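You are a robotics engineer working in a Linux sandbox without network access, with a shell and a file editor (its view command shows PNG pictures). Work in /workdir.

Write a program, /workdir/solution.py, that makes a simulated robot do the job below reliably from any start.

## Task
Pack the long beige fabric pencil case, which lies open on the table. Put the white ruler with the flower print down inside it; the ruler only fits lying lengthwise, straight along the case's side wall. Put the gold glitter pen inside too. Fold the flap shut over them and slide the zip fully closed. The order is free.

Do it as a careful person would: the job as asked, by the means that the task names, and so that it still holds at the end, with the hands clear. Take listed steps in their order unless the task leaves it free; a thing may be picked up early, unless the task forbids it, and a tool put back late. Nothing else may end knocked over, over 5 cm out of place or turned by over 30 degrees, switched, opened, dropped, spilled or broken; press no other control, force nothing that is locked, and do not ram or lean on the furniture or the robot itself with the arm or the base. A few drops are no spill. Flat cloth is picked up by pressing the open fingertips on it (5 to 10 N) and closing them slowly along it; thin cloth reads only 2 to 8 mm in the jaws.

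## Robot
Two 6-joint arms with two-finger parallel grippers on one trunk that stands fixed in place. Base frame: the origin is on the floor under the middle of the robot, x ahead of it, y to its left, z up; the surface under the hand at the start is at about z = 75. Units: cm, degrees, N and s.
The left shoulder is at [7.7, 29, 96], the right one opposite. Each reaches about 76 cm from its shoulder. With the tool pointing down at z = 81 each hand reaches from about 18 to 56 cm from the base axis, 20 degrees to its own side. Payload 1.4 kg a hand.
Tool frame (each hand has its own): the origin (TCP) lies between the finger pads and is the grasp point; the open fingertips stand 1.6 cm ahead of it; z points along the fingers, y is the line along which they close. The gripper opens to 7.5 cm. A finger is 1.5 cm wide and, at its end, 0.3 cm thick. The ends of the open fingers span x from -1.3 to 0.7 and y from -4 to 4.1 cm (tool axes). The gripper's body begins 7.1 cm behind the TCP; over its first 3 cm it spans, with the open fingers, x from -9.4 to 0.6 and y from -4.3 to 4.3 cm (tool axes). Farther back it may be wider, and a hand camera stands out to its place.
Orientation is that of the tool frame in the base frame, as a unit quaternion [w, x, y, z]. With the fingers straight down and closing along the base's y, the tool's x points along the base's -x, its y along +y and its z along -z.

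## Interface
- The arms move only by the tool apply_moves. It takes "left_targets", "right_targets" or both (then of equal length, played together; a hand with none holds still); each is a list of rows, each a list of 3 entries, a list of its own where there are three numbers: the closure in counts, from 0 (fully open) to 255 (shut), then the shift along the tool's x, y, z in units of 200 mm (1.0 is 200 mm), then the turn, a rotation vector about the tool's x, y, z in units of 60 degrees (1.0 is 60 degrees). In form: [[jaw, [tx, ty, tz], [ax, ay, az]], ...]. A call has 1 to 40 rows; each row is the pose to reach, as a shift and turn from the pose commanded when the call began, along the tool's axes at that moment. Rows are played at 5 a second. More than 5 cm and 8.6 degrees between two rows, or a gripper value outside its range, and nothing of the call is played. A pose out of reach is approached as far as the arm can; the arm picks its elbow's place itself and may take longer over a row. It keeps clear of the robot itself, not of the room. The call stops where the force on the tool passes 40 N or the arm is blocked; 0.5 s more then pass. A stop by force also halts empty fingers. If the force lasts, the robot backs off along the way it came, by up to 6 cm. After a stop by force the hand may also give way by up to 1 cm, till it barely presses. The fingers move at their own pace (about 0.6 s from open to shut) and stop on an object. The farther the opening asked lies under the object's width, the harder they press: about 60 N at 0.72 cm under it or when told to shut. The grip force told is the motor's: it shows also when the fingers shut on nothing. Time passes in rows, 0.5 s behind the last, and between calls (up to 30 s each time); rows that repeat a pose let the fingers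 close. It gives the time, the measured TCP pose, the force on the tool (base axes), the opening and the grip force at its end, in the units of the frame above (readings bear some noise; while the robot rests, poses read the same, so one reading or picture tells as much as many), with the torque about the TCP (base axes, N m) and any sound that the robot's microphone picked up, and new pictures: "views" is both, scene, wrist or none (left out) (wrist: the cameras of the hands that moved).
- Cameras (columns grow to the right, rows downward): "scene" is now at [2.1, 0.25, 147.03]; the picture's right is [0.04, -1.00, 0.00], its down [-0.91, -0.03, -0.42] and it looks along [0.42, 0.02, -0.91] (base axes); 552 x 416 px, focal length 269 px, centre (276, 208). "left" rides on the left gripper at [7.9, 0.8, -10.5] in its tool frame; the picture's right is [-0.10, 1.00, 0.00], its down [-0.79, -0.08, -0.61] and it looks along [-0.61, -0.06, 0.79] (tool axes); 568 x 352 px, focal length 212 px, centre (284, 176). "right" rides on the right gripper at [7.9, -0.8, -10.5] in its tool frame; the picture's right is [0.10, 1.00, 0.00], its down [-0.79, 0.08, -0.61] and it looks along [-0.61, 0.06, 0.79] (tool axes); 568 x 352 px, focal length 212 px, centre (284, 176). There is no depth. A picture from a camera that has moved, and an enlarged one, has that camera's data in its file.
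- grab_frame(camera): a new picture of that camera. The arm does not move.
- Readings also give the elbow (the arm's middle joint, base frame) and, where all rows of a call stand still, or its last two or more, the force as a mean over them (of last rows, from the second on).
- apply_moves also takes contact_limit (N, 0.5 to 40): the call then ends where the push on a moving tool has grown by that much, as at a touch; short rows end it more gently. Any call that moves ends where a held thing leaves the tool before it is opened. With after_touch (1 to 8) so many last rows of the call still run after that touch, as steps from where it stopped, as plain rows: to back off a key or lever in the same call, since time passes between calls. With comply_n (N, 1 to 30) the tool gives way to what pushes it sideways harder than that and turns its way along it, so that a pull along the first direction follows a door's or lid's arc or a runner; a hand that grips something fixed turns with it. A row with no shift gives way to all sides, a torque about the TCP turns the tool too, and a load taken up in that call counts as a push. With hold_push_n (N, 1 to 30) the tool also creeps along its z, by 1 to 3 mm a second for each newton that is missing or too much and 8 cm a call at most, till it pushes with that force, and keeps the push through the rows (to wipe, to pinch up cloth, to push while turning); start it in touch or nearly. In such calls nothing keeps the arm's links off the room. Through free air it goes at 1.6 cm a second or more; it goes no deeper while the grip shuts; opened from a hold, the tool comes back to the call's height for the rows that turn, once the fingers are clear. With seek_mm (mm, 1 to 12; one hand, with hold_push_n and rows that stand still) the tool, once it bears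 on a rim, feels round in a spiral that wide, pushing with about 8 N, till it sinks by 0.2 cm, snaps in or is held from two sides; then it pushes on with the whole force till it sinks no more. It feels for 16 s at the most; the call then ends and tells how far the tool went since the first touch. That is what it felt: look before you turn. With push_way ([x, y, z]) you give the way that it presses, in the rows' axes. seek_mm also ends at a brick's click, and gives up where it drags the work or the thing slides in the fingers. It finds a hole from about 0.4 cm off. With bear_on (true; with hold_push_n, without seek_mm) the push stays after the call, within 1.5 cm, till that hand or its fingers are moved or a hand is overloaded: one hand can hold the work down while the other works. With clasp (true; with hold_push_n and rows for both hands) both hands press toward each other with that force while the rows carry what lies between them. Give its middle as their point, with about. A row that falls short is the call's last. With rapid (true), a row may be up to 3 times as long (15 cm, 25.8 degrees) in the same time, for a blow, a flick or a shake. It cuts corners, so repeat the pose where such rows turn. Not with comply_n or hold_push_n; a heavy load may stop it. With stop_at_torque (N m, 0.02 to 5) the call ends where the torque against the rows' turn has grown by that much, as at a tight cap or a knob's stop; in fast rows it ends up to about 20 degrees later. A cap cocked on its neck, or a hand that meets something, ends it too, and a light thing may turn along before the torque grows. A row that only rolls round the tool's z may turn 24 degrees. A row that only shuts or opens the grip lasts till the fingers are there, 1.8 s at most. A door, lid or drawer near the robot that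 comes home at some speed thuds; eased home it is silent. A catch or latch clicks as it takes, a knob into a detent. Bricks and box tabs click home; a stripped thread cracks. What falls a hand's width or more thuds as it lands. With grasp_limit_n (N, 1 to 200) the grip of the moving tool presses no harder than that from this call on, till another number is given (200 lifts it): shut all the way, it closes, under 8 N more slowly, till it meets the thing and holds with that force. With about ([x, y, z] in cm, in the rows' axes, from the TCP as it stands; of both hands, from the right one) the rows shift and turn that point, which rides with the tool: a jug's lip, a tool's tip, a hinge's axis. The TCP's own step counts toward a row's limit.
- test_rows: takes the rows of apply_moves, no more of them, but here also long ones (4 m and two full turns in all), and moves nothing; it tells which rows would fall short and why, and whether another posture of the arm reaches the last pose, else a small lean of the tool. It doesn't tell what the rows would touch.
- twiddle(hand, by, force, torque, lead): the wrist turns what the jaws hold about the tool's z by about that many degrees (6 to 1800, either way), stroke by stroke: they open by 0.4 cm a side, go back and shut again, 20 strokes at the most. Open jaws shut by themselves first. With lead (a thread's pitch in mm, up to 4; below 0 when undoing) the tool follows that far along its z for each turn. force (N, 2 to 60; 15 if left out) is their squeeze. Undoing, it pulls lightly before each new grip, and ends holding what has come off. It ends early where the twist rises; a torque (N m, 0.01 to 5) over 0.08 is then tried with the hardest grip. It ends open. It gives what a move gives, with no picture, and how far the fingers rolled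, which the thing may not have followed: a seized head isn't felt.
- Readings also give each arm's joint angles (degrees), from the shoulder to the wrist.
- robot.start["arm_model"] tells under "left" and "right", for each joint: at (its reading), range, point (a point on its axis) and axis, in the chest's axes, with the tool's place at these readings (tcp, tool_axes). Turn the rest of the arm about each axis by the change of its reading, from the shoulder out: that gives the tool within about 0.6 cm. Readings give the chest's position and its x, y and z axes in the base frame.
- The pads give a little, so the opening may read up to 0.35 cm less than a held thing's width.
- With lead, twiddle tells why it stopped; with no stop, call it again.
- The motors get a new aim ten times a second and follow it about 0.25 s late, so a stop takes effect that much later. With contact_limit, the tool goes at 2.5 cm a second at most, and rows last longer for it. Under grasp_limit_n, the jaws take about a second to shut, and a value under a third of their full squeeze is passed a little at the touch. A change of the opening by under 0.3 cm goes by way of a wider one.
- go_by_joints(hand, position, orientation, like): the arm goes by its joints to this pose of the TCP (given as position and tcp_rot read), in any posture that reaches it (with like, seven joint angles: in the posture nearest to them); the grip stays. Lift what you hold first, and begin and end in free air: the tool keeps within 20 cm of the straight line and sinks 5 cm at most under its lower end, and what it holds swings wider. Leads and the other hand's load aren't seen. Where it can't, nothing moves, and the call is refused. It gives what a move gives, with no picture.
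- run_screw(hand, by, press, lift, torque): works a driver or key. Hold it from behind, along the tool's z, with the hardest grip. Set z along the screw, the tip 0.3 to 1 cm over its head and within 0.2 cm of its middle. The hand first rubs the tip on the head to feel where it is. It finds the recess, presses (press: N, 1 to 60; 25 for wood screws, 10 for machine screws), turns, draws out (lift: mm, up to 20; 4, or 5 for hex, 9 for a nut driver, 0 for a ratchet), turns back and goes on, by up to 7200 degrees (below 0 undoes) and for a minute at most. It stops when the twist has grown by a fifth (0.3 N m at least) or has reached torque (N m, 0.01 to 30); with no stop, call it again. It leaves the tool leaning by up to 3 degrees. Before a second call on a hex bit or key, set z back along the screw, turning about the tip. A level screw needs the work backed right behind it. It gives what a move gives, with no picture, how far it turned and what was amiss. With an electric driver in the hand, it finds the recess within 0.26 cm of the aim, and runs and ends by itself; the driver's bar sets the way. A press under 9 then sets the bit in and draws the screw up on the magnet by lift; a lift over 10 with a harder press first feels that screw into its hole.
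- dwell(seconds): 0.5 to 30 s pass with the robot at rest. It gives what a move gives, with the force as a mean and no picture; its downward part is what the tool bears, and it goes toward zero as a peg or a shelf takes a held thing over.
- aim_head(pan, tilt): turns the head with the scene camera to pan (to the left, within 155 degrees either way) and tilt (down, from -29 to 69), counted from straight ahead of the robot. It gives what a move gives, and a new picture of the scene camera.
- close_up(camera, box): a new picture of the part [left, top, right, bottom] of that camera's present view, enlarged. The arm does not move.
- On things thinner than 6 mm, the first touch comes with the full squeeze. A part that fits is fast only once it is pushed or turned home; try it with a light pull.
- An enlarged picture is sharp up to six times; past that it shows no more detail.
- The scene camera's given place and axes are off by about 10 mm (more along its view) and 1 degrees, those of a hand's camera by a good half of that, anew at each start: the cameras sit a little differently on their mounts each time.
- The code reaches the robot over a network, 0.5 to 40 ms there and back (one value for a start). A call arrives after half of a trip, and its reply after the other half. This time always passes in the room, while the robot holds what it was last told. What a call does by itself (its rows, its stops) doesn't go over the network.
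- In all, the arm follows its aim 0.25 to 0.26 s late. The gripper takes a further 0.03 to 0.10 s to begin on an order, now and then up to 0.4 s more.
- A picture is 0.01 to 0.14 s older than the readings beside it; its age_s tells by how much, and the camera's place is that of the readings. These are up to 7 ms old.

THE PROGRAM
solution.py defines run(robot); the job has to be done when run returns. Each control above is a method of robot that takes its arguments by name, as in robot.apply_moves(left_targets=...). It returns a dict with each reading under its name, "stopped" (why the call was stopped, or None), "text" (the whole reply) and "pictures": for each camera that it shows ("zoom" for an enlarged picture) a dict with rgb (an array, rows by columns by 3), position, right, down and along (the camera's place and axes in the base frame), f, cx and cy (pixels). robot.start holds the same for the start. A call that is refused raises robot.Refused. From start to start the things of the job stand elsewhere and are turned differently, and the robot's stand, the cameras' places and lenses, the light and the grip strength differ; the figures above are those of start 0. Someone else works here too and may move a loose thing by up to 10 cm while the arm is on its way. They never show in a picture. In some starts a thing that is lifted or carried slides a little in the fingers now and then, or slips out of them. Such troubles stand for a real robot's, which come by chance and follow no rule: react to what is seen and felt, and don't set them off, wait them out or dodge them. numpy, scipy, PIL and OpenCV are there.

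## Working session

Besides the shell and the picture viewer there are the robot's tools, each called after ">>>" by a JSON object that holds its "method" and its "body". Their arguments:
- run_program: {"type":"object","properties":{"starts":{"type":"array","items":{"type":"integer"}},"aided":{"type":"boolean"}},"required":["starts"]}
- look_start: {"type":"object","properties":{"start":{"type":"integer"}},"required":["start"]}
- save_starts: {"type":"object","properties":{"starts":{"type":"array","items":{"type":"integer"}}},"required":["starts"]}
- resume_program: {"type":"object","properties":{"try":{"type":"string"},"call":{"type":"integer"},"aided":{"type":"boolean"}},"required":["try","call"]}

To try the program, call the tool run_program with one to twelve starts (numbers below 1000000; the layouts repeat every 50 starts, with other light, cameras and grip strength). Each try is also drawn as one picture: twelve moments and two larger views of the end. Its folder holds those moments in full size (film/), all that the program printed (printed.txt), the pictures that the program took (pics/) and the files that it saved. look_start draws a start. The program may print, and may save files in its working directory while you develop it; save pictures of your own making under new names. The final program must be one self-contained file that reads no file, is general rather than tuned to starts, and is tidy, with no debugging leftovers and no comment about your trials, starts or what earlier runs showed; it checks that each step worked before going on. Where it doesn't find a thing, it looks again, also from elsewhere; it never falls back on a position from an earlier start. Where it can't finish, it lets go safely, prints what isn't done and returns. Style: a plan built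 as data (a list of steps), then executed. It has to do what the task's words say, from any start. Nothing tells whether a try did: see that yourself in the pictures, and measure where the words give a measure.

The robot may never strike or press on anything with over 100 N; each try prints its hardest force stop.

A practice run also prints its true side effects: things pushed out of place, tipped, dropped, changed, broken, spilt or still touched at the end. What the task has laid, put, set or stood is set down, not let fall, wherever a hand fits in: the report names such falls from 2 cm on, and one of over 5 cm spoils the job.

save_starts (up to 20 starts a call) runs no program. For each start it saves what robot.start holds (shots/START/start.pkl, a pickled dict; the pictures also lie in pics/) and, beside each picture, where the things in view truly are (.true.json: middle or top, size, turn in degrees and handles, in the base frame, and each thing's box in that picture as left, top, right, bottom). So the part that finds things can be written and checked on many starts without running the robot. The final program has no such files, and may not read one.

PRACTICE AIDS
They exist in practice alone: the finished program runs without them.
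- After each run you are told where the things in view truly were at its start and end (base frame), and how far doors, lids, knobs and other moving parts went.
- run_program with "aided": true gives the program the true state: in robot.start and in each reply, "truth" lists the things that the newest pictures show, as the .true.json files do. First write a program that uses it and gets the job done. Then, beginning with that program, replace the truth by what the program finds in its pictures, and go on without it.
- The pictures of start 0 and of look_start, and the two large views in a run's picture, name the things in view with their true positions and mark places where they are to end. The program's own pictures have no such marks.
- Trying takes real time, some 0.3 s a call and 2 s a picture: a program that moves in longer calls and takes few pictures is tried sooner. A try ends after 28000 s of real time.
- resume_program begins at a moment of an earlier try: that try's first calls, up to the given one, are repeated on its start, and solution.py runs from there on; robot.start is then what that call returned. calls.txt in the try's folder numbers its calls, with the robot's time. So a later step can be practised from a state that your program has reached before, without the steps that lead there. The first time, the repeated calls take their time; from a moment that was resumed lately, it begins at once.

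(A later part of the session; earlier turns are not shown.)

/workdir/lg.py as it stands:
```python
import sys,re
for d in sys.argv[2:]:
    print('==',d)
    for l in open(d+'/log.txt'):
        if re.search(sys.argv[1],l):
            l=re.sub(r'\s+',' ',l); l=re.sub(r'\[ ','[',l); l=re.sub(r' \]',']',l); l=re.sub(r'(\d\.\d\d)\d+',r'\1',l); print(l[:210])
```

>>> {"method": "run_program", "body": {"starts": [1403,1407,1411,1415,1419,1423,1427,1431,1435,1439,1443,1447], "aided": true}}

```text
start 1403: the program ran to its end; ended at 326 s after 244 calls; force stops 0; side effects: none; picture: runs/060_start1403/film.png
truly, at the start (base frame, cm): floral ruler middle [43.5, 9.4, 75.1], turned -100.0 degrees; pencil case top [55.0, -5.0, 75.3], turned -90.0 degrees; glitter pen middle [47.1, -6.2, 75.6], turned 67.0 degrees; pencil case flap middle [51.8, -5.0, 78.9], turned to 110.0 degrees (shut 0.0, open 110.0); key ring middle [54.6, -16.1, 76.9], turned to -0.2 degrees (shut -5.0, open 110.0); pencil case middle [55.0, -5.0, 77.0], turned -90.0 degrees; rubber stamp middle [65.0, 39.0, 78.9], turned -90.0 degrees; stapler arm middle [65.5, 53.8, 79.1], turned to -0.0 degrees (shut 0.0, open 9.0); stapler middle [65.5, 54.0, 76.6], turned -84.0 degrees
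truly, at the end (base frame, cm): floral ruler middle [54.4, -6.0, 75.4], turned 178.0 degrees; pencil case top [54.9, -5.7, 75.3], turned -92.0 degrees; pencil case flap middle [53.7, -5.7, 78.7], turned to -0.0 degrees (shut 0.0, open 110.0); pencil case zip middle [54.7, -14.1, 79.5], slid to 0.0 (shut 0.0, open 16.0)
truly, parts that move: pencil case flap turns from 0 (shut) to 110 (open) degrees: 110 at the start, -0 to 110 on the way, -0 at the end; key ring turns from -5 (shut) to 110 (open) degrees: -0.2 at the start, -3.8 to -0.2 on the way, -3.8 at the end; stapler arm turns from 0 (shut) to 9 (open) degrees: -0 at the start, -0 to -0 on the way, -0 at the end; pencil case zip slides from 0 (shut) to 160 (open) mm: 160 at the start, -0 to 160 on the way, 0 at the end; pen button slides from 0 (shut) to 4 (open) mm: -0 at the start, -0 to -0 on the way, -0 at the end; letter scale tare button slides from 0 (shut) to 2 (open) mm: -0 at the start, -0 to -0 on the way, -0 at the end

start 1407: the program ran to its end; ended at 383 s after 285 calls; force stops 0; side effects: none; picture: runs/060_start1407/film.png
truly, at the start (base frame, cm): floral ruler middle [46.8, 15.3, 75.1], turned -62.0 degrees; pencil case top [38.5, -12.4, 75.3], turned -150.0 degrees; glitter pen middle [43.4, -26.0, 75.6], turned -173.0 degrees; pencil case flap middle [36.9, -9.6, 78.9], turned to 110.0 degrees (shut 0.0, open 110.0); pencil case zip middle [45.1, -8.7, 79.5], slid to 16.0 (shut 0.0, open 16.0); key ring middle [28.7, -17.6, 76.9], turned to -0.2 degrees (shut -5.0, open 110.0); pencil case middle [38.5, -12.4, 77.0], turned -150.0 degrees; rubber stamp middle [55.0, 39.0, 78.9], turned -90.0 degrees; stapler arm middle [55.5, 53.8, 79.1], turned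 to -0.0 degrees (shut 0.0, open 9.0); stapler middle [55.5, 54.0, 76.6], turned -84.0 degrees; zebra bookmark middle [58.3, -22.2, 76.5], turned -90.0 degrees; wrapped craft mat middle [58.1, -33.9, 75.1], turned -91.0 degrees; bird bookmark middle [60.2, -16.6, 76.5], turned -90.0 degrees; bear sticky note pack middle [57.6, -43.0, 75.2], turned -90.0 degrees; wrapped notebook middle [62.4, -20.1, 75.8], turned -90.0 degrees; rose badge blank middle [56.0, 67.5, 75.3], turned -90.0 degrees
truly, at the end (base frame, cm): pencil case top [36.5, -12.8, 75.3], turned -152.0 degrees; pencil case flap middle [35.9, -11.7, 78.7], turned to -0.0 degrees (shut 0.0, open 110.0); pencil case zip middle [29.1, -16.8, 79.5], slid to 0.0 (shut 0.0, open 16.0); key ring middle [26.7, -17.7, 76.7], turned to -4.9 degrees (shut -5.0, open 110.0); bear sticky note pack middle [57.6, -43.0, 75.2], turned -90.0 degrees; clear sticky note pack middle [56.7, -63.0, 75.2], turned -90.0 degrees
truly, parts that move: pencil case flap turns from 0 (shut) to 110 (open) degrees: 110 at the start, -0 to 110 on the way, -0 at the end; pencil case zip slides from 0 (shut) to 160 (open) mm: 160 at the start, -0 to 160 on the way, 0 at the end; key ring turns from -5 (shut) to 110 (open) degrees: -0.2 at the start, -4.9 to -0.2 on the way, -4.9 at the end; stapler arm turns from 0 (shut) to 9 (open) degrees: -0 at the start, -0 to -0 on the way, -0 at the end; pen button slides from 0 (shut) to 4 (open) mm: -0 at the start, -0 to -0 on the way, -0 at the end

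start 1411: the program ran to its end; ended at 340 s after 259 calls; force stops 0; side effects: none; picture: runs/060_start1411/film.png
truly, at the start (base frame, cm): floral ruler middle [46.4, 5.0, 75.1], turned -56.0 degrees; pencil case top [50.7, -12.4, 75.3], turned 174.0 degrees; glitter pen middle [39.3, -27.2, 75.6], turned -152.0 degrees; pencil case flap middle [51.0, -9.2, 78.9], turned to 110.0 degrees (shut 0.0, open 110.0); key ring middle [39.7, -10.9, 76.9], turned to -0.2 degrees (shut -5.0, open 110.0); pencil case middle [50.7, -12.4, 77.0], turned 174.0 degrees; rubber stamp middle [65.0, 39.0, 78.9], turned -90.0 degrees; zebra bookmark middle [68.3, -22.2, 76.5], turned -90.0 degrees; stapler arm middle [65.5, 53.8, 79.1], turned to -0.0 degrees (shut 0.0, open 9.0); bird bookmark middle [70.2, -16.6, 76.5], turned -90.0 degrees; stapler middle [65.5, 54.0, 76.6], turned -84.0 degrees; wrapped craft mat middle [68.1, -33.9, 75.1], turned -91.0 degrees
truly, at the end (base frame, cm): pencil case top [49.6, -11.9, 75.3], turned 177.0 degrees; pencil case flap middle [49.6, -10.7, 78.7], turned to 0.2 degrees (shut 0.0, open 110.0); pencil case zip middle [41.1, -11.5, 79.5], slid to 0.0 (shut 0.0, open 16.0)
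truly, parts that move: pencil case flap turns from 0 (shut) to 110 (open) degrees: 110 at the start, -0 to 110 on the way, 0.2 at the end; key ring turns from -5 (shut) to 110 (open) degrees: -0.2 at the start, -4.7 to -0.2 on the way, -4.7 at the end; stapler arm turns from 0 (shut) to 9 (open) degrees: -0 at the start, -0 to -0 on the way, -0 at the end; pencil case zip slides from 0 (shut) to 160 (open) mm: 160 at the start, -0 to 160 on the way, 0 at the end; pen button slides from 0 (shut) to 4 (open) mm: -0 at the start, -0 to -0 on the way, -0 at the end
[124] pack_pen: the pen has moved

start 1415: the program ran to its end; ended at 340 s after 253 calls; force stops 0; side effects: none; picture: runs/060_start1415/film.png
truly, at the start (base frame, cm): floral ruler middle [41.2, 23.9, 75.1], turned 176.0 degrees; pencil case top [45.7, 3.6, 75.3], turned 91.0 degrees; glitter pen middle [44.5, -18.4, 75.6], turned 27.0 degrees; pencil case flap middle [48.9, 3.7, 78.9], turned to 110.0 degrees (shut 0.0, open 110.0); key ring middle [45.8, 14.7, 76.9], turned to -0.2 degrees (shut -5.0, open 110.0); pencil case middle [45.7, 3.6, 77.0], turned 91.0 degrees; zebra bookmark middle [58.3, -17.1, 76.5], turned -90.0 degrees; bird bookmark middle [60.2, -11.5, 76.5], turned -90.0 degrees; tape dispenser middle [66.0, 11.5, 78.6], turned -4.0 degrees; rubber stamp middle [55.0, 44.0, 78.9], turned -90.0 degrees; wrapped notebook middle [62.4, -15.1, 75.8], turned -90.0 degrees; wrapped craft mat middle [58.1, -28.9, 75.1], turned -91.0 degrees
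truly, at the end (base frame, cm): floral ruler middle [45.1, 3.6, 75.4], turned -1.0 degrees; pencil case top [45.7, 3.6, 75.3], turned 89.0 degrees; pencil case flap middle [46.9, 3.5, 78.7], turned to -0.0 degrees (shut 0.0, open 110.0); pencil case zip middle [45.8, 12.0, 79.5], slid to 0.0 (shut 0.0, open 16.0); clear sticky note pack middle [56.7, -58.0, 75.2], turned -90.0 degrees; bear sticky note pack middle [57.6, -38.0, 75.2], turned -90.0 degrees; cat index tab pack middle [59.6, -45.7, 75.2], turned -89.0 degrees
truly, parts that move: pencil case flap turns from 0 (shut) to 110 (open) degrees: 110 at the start, -0 to 110 on the way, -0 at the end; key ring turns from -5 (shut) to 110 (open) degrees: -0.2 at the start, -3.7 to -0.2 on the way, -3.7 at the end; stapler arm turns from 0 (shut) to 9 (open) degrees: -0 at the start, -0 to -0 on the way, -0 at the end; pencil case zip slides from 0 (shut) to 160 (open) mm: 160 at the start, -0 to 160 on the way, 0 at the end; pen button slides from 0 (shut) to 4 (open) mm: -0 at the start, -0 to -0 on the way, -0 at the end; letter scale tare button slides from 0 (shut) to 2 (open) mm: -0 at the start, -0 to -0 on the way, -0 at the end

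start 1419: the program ran to its end; ended at 339 s after 236 calls; force stops 0; side effects: none; picture: runs/060_start1419/film.png
truly, at the start (base frame, cm): floral ruler middle [35.9, 26.8, 75.1], turned -171.0 degrees; pencil case top [40.1, 5.1, 75.3], turned 3.0 degrees; glitter pen middle [36.1, -23.0, 75.6], turned -19.0 degrees; pencil case flap middle [40.3, 1.9, 78.9], turned to 110.0 degrees (shut 0.0, open 110.0); pencil case zip middle [32.5, 4.7, 79.5], slid to 16.0 (shut 0.0, open 16.0); pencil case middle [40.1, 5.1, 77.0], turned 3.0 degrees; pen button middle [29.1, -20.7, 75.5], slid to -0.0 (shut 0.0, open 0.4); zebra bookmark middle [58.3, -17.2, 76.5], turned -90.0 degrees; bird bookmark middle [60.2, -11.6, 76.5], turned -90.0 degrees; tape dispenser middle [66.0, 11.5, 78.6], turned -4.0 degrees; wrapped notebook middle [62.4, -15.1, 75.8], turned -90.0 degrees; rubber stamp middle [55.0, 44.0, 78.9], turned -90.0 degrees
truly, at the end (base frame, cm): pencil case top [40.2, 5.4, 75.3], turned 4.0 degrees; pencil case flap middle [40.3, 4.2, 78.7], turned to -0.0 degrees (shut 0.0, open 110.0); pencil case zip middle [48.6, 6.0, 79.5], slid to 0.0 (shut 0.0, open 16.0); clear sticky note pack middle [56.7, -58.0, 75.2], turned -90.0 degrees
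truly, parts that move: pencil case flap turns from 0 (shut) to 110 (open) degrees: 110 at the start, -0 to 110 on the way, -0 at the end; pencil case zip slides from 0 (shut) to 160 (open) mm: 160 at the start, -0 to 160 on the way, 0 at the end; pen button slides from 0 (shut) to 4 (open) mm: -0 at the start, -0 to -0 on the way, -0 at the end; stapler arm turns from 0 (shut) to 9 (open) degrees: -0 at the start, -0 to -0 on the way, -0 at the end; key ring turns from -5 (shut) to 110 (open) degrees: -0.2 at the start, -3.3 to -0.2 on the way, -3.3 at the end; letter scale tare button slides from 0 (shut) to 2 (open) mm: -0 at the start, -0 to -0 on the way, -0 at the end

start 1423: the program ran to its end; ended at 357 s after 271 calls; force stops 0; side effects: none; picture: runs/060_start1423/film.png
truly, at the start (base frame, cm): floral ruler middle [39.8, 26.4, 75.1], turned -94.0 degrees; pencil case top [46.5, 2.5, 75.3], turned -166.0 degrees; glitter pen middle [52.7, -18.0, 75.6], turned -105.0 degrees; pencil case flap middle [45.7, 5.6, 78.9], turned to 110.0 degrees (shut 0.0, open 110.0); key ring middle [35.7, 0.1, 76.9], turned to -0.2 degrees (shut -5.0, open 110.0); pencil case middle [46.5, 2.5, 77.0], turned -166.0 degrees; rubber stamp middle [60.0, 44.0, 78.9], turned -90.0 degrees; tape dispenser middle [71.0, 11.5, 78.6], turned -4.0 degrees
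truly, at the end (base frame, cm): pencil case top [46.0, 3.1, 75.3], turned -165.0 degrees; pencil case flap middle [45.7, 4.3, 78.7], turned to -0.0 degrees (shut 0.0, open 110.0); pencil case zip middle [37.9, 0.9, 79.5], slid to 0.0 (shut 0.0, open 16.0)
truly, parts that move: pencil case flap turns from 0 (shut) to 110 (open) degrees: 110 at the start, -0 to 110 on the way, -0 at the end; key ring turns from -5 (shut) to 110 (open) degrees: -0.2 at the start, -4 to -0.2 on the way, -4 at the end; stapler arm turns from 0 (shut) to 9 (open) degrees: -0 at the start, -0 to -0 on the way, -0 at the end; pencil case zip slides from 0 (shut) to 160 (open) mm: 160 at the start, -0 to 160 on the way, 0 at the end; pen button slides from 0 (shut) to 4 (open) mm: -0 at the start, -0 to -0 on the way, -0 at the end; letter scale tare button slides from 0 (shut) to 2 (open) mm: -0 at the start, -0 to -0 on the way, -0 at the end
[125] pack_pen: the pen has moved

start 1427: the program ran to its end; ended at 356 s after 261 calls; force stops 0; side effects: none; picture: runs/060_start1427/film.png
truly, at the start (base frame, cm): floral ruler middle [39.9, 33.2, 75.1], turned -92.0 degrees; pencil case top [52.5, -5.5, 75.3], turned 89.0 degrees; glitter pen middle [39.0, 0.8, 75.6], turned -162.0 degrees; pencil case flap middle [55.7, -5.6, 78.9], turned to 110.0 degrees (shut 0.0, open 110.0); pencil case middle [52.5, -5.5, 77.0], turned 89.0 degrees; key ring middle [53.1, 5.6, 76.9], turned to -0.2 degrees (shut -5.0, open 110.0); zebra bookmark middle [63.3, -12.2, 76.5], turned -90.0 degrees; bird bookmark middle [65.2, -6.6, 76.5], turned -90.0 degrees; wrapped craft mat middle [63.1, -23.9, 75.1], turned -91.0 degrees; wrapped notebook middle [67.4, -10.1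, 75.8], turned -90.0 degrees; bear sticky note pack middle [62.6, -33.0, 75.2], turned -90.0 degrees; pencil middle [69.2, -18.4, 75.4], turned -180.0 degrees
truly, at the end (base frame, cm): floral ruler middle [52.2, -5.6, 75.4], turned 178.0 degrees; pencil case top [52.7, -5.3, 75.3], turned 88.0 degrees; pencil case flap middle [53.9, -5.4, 78.7], turned to -0.0 degrees (shut 0.0, open 110.0); pencil case zip middle [53.0, 3.1, 79.5], slid to 0.01 (shut 0.0, open 16.0)
truly, parts that move: pencil case flap turns from 0 (shut) to 110 (open) degrees: 110 at the start, -0 to 110 on the way, -0 at the end; key ring turns from -5 (shut) to 110 (open) degrees: -0.2 at the start, -3.8 to -0.2 on the way, -3.8 at the end; pencil case zip slides from 0 (shut) to 160 (open) mm: 160 at the start, 0 to 160 on the way, 0.1 at the end; pen button slides from 0 (shut) to 4 (open) mm: -0 at the start, -0 to -0 on the way, -0 at the end; stapler arm turns from 0 (shut) to 9 (open) degrees: -0 at the start, -0 to -0 on the way, -0 at the end

start 1431: the program ran to its end; ended at 337 s after 239 calls; force stops 0; side effects: none; picture: runs/060_start1431/film.png
truly, at the start (base frame, cm): floral ruler middle [40.4, 16.4, 75.1], turned 171.0 degrees; pencil case top [48.1, 1.1, 75.3], turned -13.0 degrees; glitter pen middle [39.5, -24.4, 75.6], turned 71.0 degrees; pencil case flap middle [47.4, -2.0, 78.9], turned to 110.0 degrees (shut 0.0, open 110.0); pencil case zip middle [40.7, 2.9, 79.5], slid to 16.0 (shut 0.0, open 16.0); pencil case middle [48.1, 1.1, 77.0], turned -13.0 degrees
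truly, at the end (base frame, cm): pencil case top [48.0, 0.9, 75.3], turned -13.0 degrees; pencil case flap middle [47.7, -0.2, 78.7], turned to -0.0 degrees (shut 0.0, open 110.0); pencil case zip middle [56.2, -0.9, 79.5], slid to 0.0 (shut 0.0, open 16.0)
truly, parts that move: pencil case flap turns from 0 (shut) to 110 (open) degrees: 110 at the start, -0 to 110 on the way, -0 at the end; pencil case zip slides from 0 (shut) to 160 (open) mm: 160 at the start, -0 to 160 on the way, 0 at the end; pen button slides from 0 (shut) to 4 (open) mm: -0 at the start, -0 to -0 on the way, -0 at the end; key ring turns from -5 (shut) to 110 (open) degrees: -0.2 at the start, -3.5 to -0.2 on the way, -3.5 at the end; letter scale tare button slides from 0 (shut) to 2 (open) mm: -0 at the start, -0 to -0 on the way, -0 at the end; stapler arm turns from 0 (shut) to 9 (open) degrees: -0 at the start, -0 to -0 on the way, -0 at the end

start 1435: the program ran to its end; ended at 368 s after 280 calls; force stops 0; side effects: none; picture: runs/060_start1435/film.png
truly, at the start (base frame, cm): floral ruler middle [37.8, 23.9, 75.1], turned 152.0 degrees; pencil case top [42.0, -7.0, 75.3], turned -160.0 degrees; glitter pen middle [45.4, -20.9, 75.6], turned 178.0 degrees; pencil case flap middle [40.9, -4.0, 78.9], turned to 110.0 degrees (shut 0.0, open 110.0); key ring middle [31.4, -10.4, 76.9], turned to -0.2 degrees (shut -5.0, open 110.0); pencil case middle [42.0, -7.0, 77.0], turned -160.0 degrees; zebra bookmark middle [63.3, -17.2, 76.5], turned -90.0 degrees; bird bookmark middle [65.2, -11.6, 76.5], turned -90.0 degrees; wrapped craft mat middle [63.1, -28.9, 75.1], turned -91.0 degrees; tape dispenser middle [71.0, 11.5, 78.6], turned -4.0 degrees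; wrapped notebook middle [67.4, -15.1, 75.8], turned -90.0 degrees
truly, at the end (base frame, cm): floral ruler middle [40.9, -6.7, 75.4], turned -70.0 degrees; pencil case top [41.3, -7.1, 75.3], turned -160.0 degrees; pencil case flap middle [40.9, -5.9, 78.7], turned to -0.0 degrees (shut 0.0, open 110.0); pencil case zip middle [33.4, -10.0, 79.5], slid to 0.0 (shut 0.0, open 16.0)
truly, parts that move: pencil case flap turns from 0 (shut) to 110 (open) degrees: 110 at the start, -0 to 110 on the way, -0 at the end; key ring turns from -5 (shut) to 110 (open) degrees: -0.2 at the start, -3.8 to -0.2 on the way, -3.8 at the end; stapler arm turns from 0 (shut) to 9 (open) degrees: -0 at the start, -0 to -0 on the way, -0 at the end; pencil case zip slides from 0 (shut) to 160 (open) mm: 160 at the start, -0 to 160 on the way, 0 at the end; pen button slides from 0 (shut) to 4 (open) mm: -0 at the start, -0 to -0 on the way, -0 at the end
[142] pack_pen: the right arm stopped short: stopped in row 7 (right hand): the held thing left the tool; the comman

start 1439: the program ran to its end; ended at 333 s after 239 calls; force stops 0; side effects: none; picture: runs/060_start1439/film.png
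truly, at the start (base frame, cm): floral ruler middle [36.7, 18.8, 75.1], turned 48.0 degrees; pencil case top [43.0, -0.6, 75.3], turned 169.0 degrees; glitter pen middle [45.0, -13.3, 75.6], turned -107.0 degrees; pencil case flap middle [43.6, 2.5, 78.9], turned to 110.0 degrees (shut 0.0, open 110.0); key ring middle [32.2, 1.9, 76.9], turned to -0.2 degrees (shut -5.0, open 110.0); pencil case middle [43.0, -0.6, 77.0], turned 169.0 degrees; zebra bookmark middle [63.3, -12.2, 76.5], turned -90.0 degrees; wrapped craft mat middle [63.1, -23.9, 75.1], turned -91.0 degrees; bird bookmark middle [65.2, -6.6, 76.5], turned -90.0 degrees; wrapped notebook middle [67.4, -10.1, 75.8], turned -90.0 degrees; bear sticky note pack middle [62.6, -33.0, 75.2], turned -90.0 degrees
truly, at the end (base frame, cm): pencil case top [42.8, -0.1, 75.3], turned 169.0 degrees; pencil case flap middle [43.0, 1.1, 78.7], turned to 0.2 degrees (shut 0.0, open 110.0); pencil case zip middle [34.5, 1.5, 79.5], slid to 0.0 (shut 0.0, open 16.0)
truly, parts that move: pencil case flap turns from 0 (shut) to 110 (open) degrees: 110 at the start, -0 to 110 on the way, 0.2 at the end; key ring turns from -5 (shut) to 110 (open) degrees: -0.2 at the start, -3.5 to -0.2 on the way, -3.5 at the end; pencil case zip slides from 0 (shut) to 160 (open) mm: 160 at the start, -0 to 160 on the way, 0 at the end; pen button slides from 0 (shut) to 4 (open) mm: -0 at the start, -0 to -0 on the way, -0 at the end; letter scale tare button slides from 0 (shut) to 2 (open) mm: -0 at the start, -0 to -0 on the way, -0 at the end; stapler arm turns from 0 (shut) to 9 (open) degrees: -0 at the start, -0 to -0 on the way, -0 at the end

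start 1443: the program ran to its end; ended at 347 s after 244 calls; force stops 0; side effects: none; picture: runs/060_start1443/film.png
truly, at the start (base frame, cm): floral ruler middle [32.5, 8.4, 75.1], turned 37.0 degrees; pencil case top [46.7, 6.3, 75.3], turned -81.0 degrees; glitter pen middle [39.5, -23.6, 75.6], turned -59.0 degrees; pencil case flap middle [43.6, 5.8, 78.9], turned to 110.0 degrees (shut 0.0, open 110.0); key ring middle [48.1, -4.7, 76.9], turned to -0.2 degrees (shut -5.0, open 110.0); pencil case middle [46.7, 6.3, 77.0], turned -81.0 degrees; zebra bookmark middle [58.3, -12.1, 76.5], turned -90.0 degrees; bird bookmark middle [60.2, -6.5, 76.5], turned -90.0 degrees; wrapped notebook middle [62.4, -10.1, 75.8], turned -90.0 degrees; wrapped craft mat middle [58.1, -23.9, 75.1], turned -91.0 degrees
truly, at the end (base frame, cm): pencil case top [46.6, 5.8, 75.3], turned -80.0 degrees; pencil case flap middle [45.4, 5.6, 78.7], turned to -0.0 degrees (shut 0.0, open 110.0); pencil case zip middle [48.1, -2.5, 79.5], slid to 0.0 (shut 0.0, open 16.0); rubber stamp middle [55.0, 49.0, 78.9], turned -90.0 degrees; clear sticky note pack middle [56.7, -53.0, 75.2], turned -90.0 degrees
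truly, parts that move: pencil case flap turns from 0 (shut) to 110 (open) degrees: 110 at the start, -0 to 110 on the way, -0 at the end; key ring turns from -5 (shut) to 110 (open) degrees: -0.2 at the start, -4.4 to -0.2 on the way, -4.4 at the end; stapler arm turns from 0 (shut) to 9 (open) degrees: -0 at the start, -0 to -0 on the way, -0 at the end; pencil case zip slides from 0 (shut) to 160 (open) mm: 160 at the start, -0 to 160 on the way, 0 at the end; pen button slides from 0 (shut) to 4 (open) mm: -0 at the start, -0 to -0 on the way, -0 at the end; letter scale tare button slides from 0 (shut) to 2 (open) mm: -0 at the start, -0 to -0 on the way, -0 at the end

start 1447: the program ran to its end; ended at 424 s after 330 calls; force stops 0; side effects: none; picture: runs/060_start1447/film.png
truly, at the start (base frame, cm): floral ruler middle [54.6, 22.5, 75.1], turned 158.0 degrees; pencil case top [43.7, -3.1, 75.3], turned 47.0 degrees; glitter pen middle [54.3, -26.7, 75.6], turned 74.0 degrees; pencil case flap middle [46.0, -5.3, 78.9], turned to 110.0 degrees (shut 0.0, open 110.0); pencil case zip middle [38.5, -8.7, 79.5], slid to 16.0 (shut 0.0, open 16.0); pencil case middle [43.7, -3.1, 77.0], turned 47.0 degrees; key ring middle [51.5, 4.8, 76.9], turned to -0.2 degrees (shut -5.0, open 110.0); rubber stamp middle [65.0, 44.0, 78.9], turned -90.0 degrees; zebra bookmark middle [68.3, -17.2, 76.5], turned -90.0 degrees; bird bookmark middle [70.2, -11.6, 76.5], turned -90.0 degrees; stapler arm middle [65.5, 58.8, 79.1], turned to -0.0 degrees (shut 0.0, open 9.0)
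truly, at the end (base frame, cm): floral ruler middle [43.1, -2.8, 75.4], turned -42.0 degrees; pencil case top [43.5, -3.1, 75.3], turned 48.0 degrees; pencil case flap middle [44.4, -3.9, 78.7], turned to -0.0 degrees (shut 0.0, open 110.0); pencil case zip middle [49.1, 3.2, 79.5], slid to 0.0 (shut 0.0, open 16.0)
truly, parts that move: pencil case flap turns from 0 (shut) to 110 (open) degrees: 110 at the start, -0 to 110 on the way, -0 at the end; pencil case zip slides from 0 (shut) to 160 (open) mm: 160 at the start, -0 to 160 on the way, 0 at the end; key ring turns from -5 (shut) to 110 (open) degrees: -0.2 at the start, -3.4 to -0.2 on the way, -3.4 at the end; stapler arm turns from 0 (shut) to 9 (open) degrees: -0 at the start, -0 to -0 on the way, -0 at the end; pen button slides from 0 (shut) to 4 (open) mm: -0 at the start, -0 to -0 on the way, -0 at the end; letter scale tare button slides from 0 (shut) to 2 (open) mm: -0 at the start, -0 to -0 on the way, -0 at the end
[92] pack_ruler: the left arm stopped short: stopped in row 4 (left hand): the held thing left the tool; the commande
[185] pack_pen: the pen slipped out
```

```bash
cd /workdir && cat inside.py | head -30; python lg.py 'let go' runs/060_start* | cut -c1-170
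```

```text
import sys,glob,json,cv2,numpy as np,os
# contact sheet of all hand pictures of a try
d=sys.argv[1]; fs=sorted(f for f in glob.glob(d+'/pics/*.png') if ('left' in f or 'right' in f) and not '/000_' in f)
print([os.path.basename(f)[:-4] for f in fs][10:])
== runs/060_start1403
 [115s] let go r gap 0.78 miss [0.18 0.09 -0.36] | ruler in case [0.3 -0.4 0.4] z[0.3 0.5] yaw 0 tilt 180 | case [0.92 1.07 -0.12] 0 t0 flap 110.0 zip 16.0 
 [150s] let go r gap 0.35 miss [0.15 -0.11 -0.35] | pen in case [-1.7 1.5 0.9] z[0.1 1.6] yaw 0 tilt 179 RULER tilt 180 | case [1.05 1.2 -0.18] -2 t0 flap 110.0 zip 16.0 
== runs/060_start1407
 [110s] let go r gap 0.57 miss [-0.01 0.24 -0.06] | ruler in case [0.27 -1.54 1.8] z[0.3 3.3] yaw 0 tilt 106 | case [1.01 0.21 -0.15] 1 t0 flap 110.0 zip 16.0 
 [142s] let go r gap 0.28 miss [-0.07 -0.06 0.04] | pen in case [0.47 -0.39 0.9] z[0.3 1.5] yaw -1 tilt 0 RULER tilt 90 | case [0.8 -0. -0.19] 1 t0 flap 110.0 zip 16.0 
== runs/060_start1411
 [117s] let go r gap 0.73 miss [-0.09 -0.03 -0.18] | ruler in case [0.22 -1.18 1.7] z[0.3 3.1] yaw 0 tilt 118 | case [0.66 0.74 -0.1] 1 t0 flap 110.0 
 [166s] let go r gap 0.45 miss [0.07 -0.02 -0.38] | pen in case [-0.14 0.69 0.8] z[0.3 1.4] yaw -1 tilt 90 RULER tilt 118 | case [0. 0.09 -0.2] 3 t0 flap 110.0 
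== runs/060_start1415
 [123s] let go r gap 0.68 miss [-0. 0.04 -0.14] | ruler in case [0. 0.2 0.4] z[0.3 0.5] yaw -1 tilt 180 | case [-0.09 -0.97 -0.03] 0 t0 flap 110.0 zip 16.0 
 [162s] let go r gap 0.34 miss [-0.19 -0.23 -0.37] | pen in case [1.6 -1.5 1.1] z[0.3 1.9] yaw 0 tilt 27 RULER tilt 180 | case [-0.27 -1.28 0.05] -1 t0 flap 110.0 zip 16.
== runs/060_start1419
 [121s] let go r gap 0.57 miss [0.01 -0.04 -0.22] | ruler in case [0.03 -1.3 1.8] z[0.3 3.4] yaw 1 tilt 90 | case [-0.4 -0.65 0.04] -2 t0 flap 110.0 zip 16.0 
 [159s] let go r gap 0.32 miss [0.02 0.06 -0.27] | pen in case [1.7 0.01 1.1] z[0.3 1.9] yaw -1 tilt 45 RULER tilt 180 | case [-0.27 -0.68 0.08] -0 t0 flap 110.0 zip 16.0
== runs/060_start1423
 [114s] let go r gap 0.67 miss [-0.02 -0.02 -0.23] | ruler in case [-0.07 -1.53 1.8] z[0.3 3.3] yaw 0 tilt 109 | case [0.88 -0.69 -0.16] 3 t0 flap 110.0 zip 16.0 
 [175s] let go r gap 0.30 miss [-0.03 0.05 -0.24] | pen in case [0.09 -0.44 0.9] z[0.3 1.5] yaw 0 tilt 0 RULER tilt 97 | case [0.56 -0.92 -0.12] 3 t0 flap 110.0 zip 16.0 
== runs/060_start1427
 [124s] let go r gap 0.70 miss [0.17 -0.09 0.21] | ruler in case [-0.22 0.49 0.4] z[0.3 0.5] yaw 0 tilt 180 | case [-0.8 -0.04 0.15] -1 t0 flap 110.0 zip 16.0 
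 [165s] let go r gap 0.24 miss [0.09 -0.03 -0.14] | pen in case [-0.73 -1.44 0.9] z[0.1 1.7] yaw 0 tilt 45 RULER tilt 180 | case [-0.52 -0.26 0.11] -1 t0 flap 110.0 zip 1
== runs/060_start1431
 [123s] let go r gap 0.59 miss [-0.18 -0.13 -0.16] | ruler in case [-0.29 0.34 0.4] z[0.3 0.5] yaw 1 tilt 180 | case [0.91 1. -0.] 1 t0 flap 110.0 zip 16.0 
 [157s] let go r gap 0.33 miss [-0.01 -0.01 -0.19] | pen in case [0.99 0.56 1.] z[0.5 1.6] yaw 0 tilt 91 RULER tilt 179 | case [1.39 1.14 0.13] 2 t0 flap 110.0 zip 16.0 
== runs/060_start1435
 [118s] let go r gap 0.69 miss [-0. 0.28 -0.01] | ruler in case [0.27 -1.36 1.8] z[0.3 3.2] yaw 0 tilt 113 | case [-0.42 0.96 -0.01] 1 t0 flap 110.0 zip 16.0 
 [181s] let go r gap 0.51 miss [-0.16 0. -0.16] | pen in case [1.27 0.94 0.8] z[0.3 1.4] yaw 1 tilt 90 RULER tilt 112 | case [-0.63 0.86 -0.06] 1 t0 flap 110.0 zip 16.0 
== runs/060_start1439
 [118s] let go r gap 0.66 miss [-0.18 -0.01 -0.13] | ruler in case [-0.07 -1.24 1.8] z[0.3 3.4] yaw -6 tilt 90 | case [-1.11 0.12 -0.26] 0 t0 flap 110.0 zip 16.0 
 [158s] let go r gap 0.34 miss [0.16 -0.03 -0.39] | pen in case [-0.21 -0.54 0.9] z[0.3 1.5] yaw 1 tilt 0 RULER tilt 105 | case [-1.31 -0.14 -0.27] 1 t0 flap 110.0 zip 16
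== runs/060_start1443
 [123s] let go r gap 0.72 miss [0.16 -0.02 -0.11] | ruler in case [0.21 -1.25 1.7] z[0.3 3.2] yaw 0 tilt 116 | case [0.21 0.21 -0.18] 1 t0 flap 110.0 zip 16.0 
 [166s] let go r gap 0.35 miss [-0.1 -0.11 -0.32] | pen in case [-1.71 0.07 1.1] z[0.3 1.9] yaw 1 tilt 45 RULER tilt 180 | case [0.34 0.5 -0.28] -1 t0 flap 110.0 
== runs/060_start1447
 [160s] let go r gap 0.60 miss [-0.04 0.09 -0.06] | ruler in case [-0.05 0.5 0.4] z[0.3 0.5] yaw 0 tilt 180 | case [1.51 -0.28 0.] 2 t0 flap 110.0 zip 16.0 
 [230s] let go r gap 0.41 miss [0.05 0.07 0.04] | pen in case [0.87 -1.52 0.9] z[0.1 1.8] yaw 0 tilt 47 RULER tilt 180 | case [1.81 -0.21 0.08] 4 t0 flap 110.0 zip 16.0 
```

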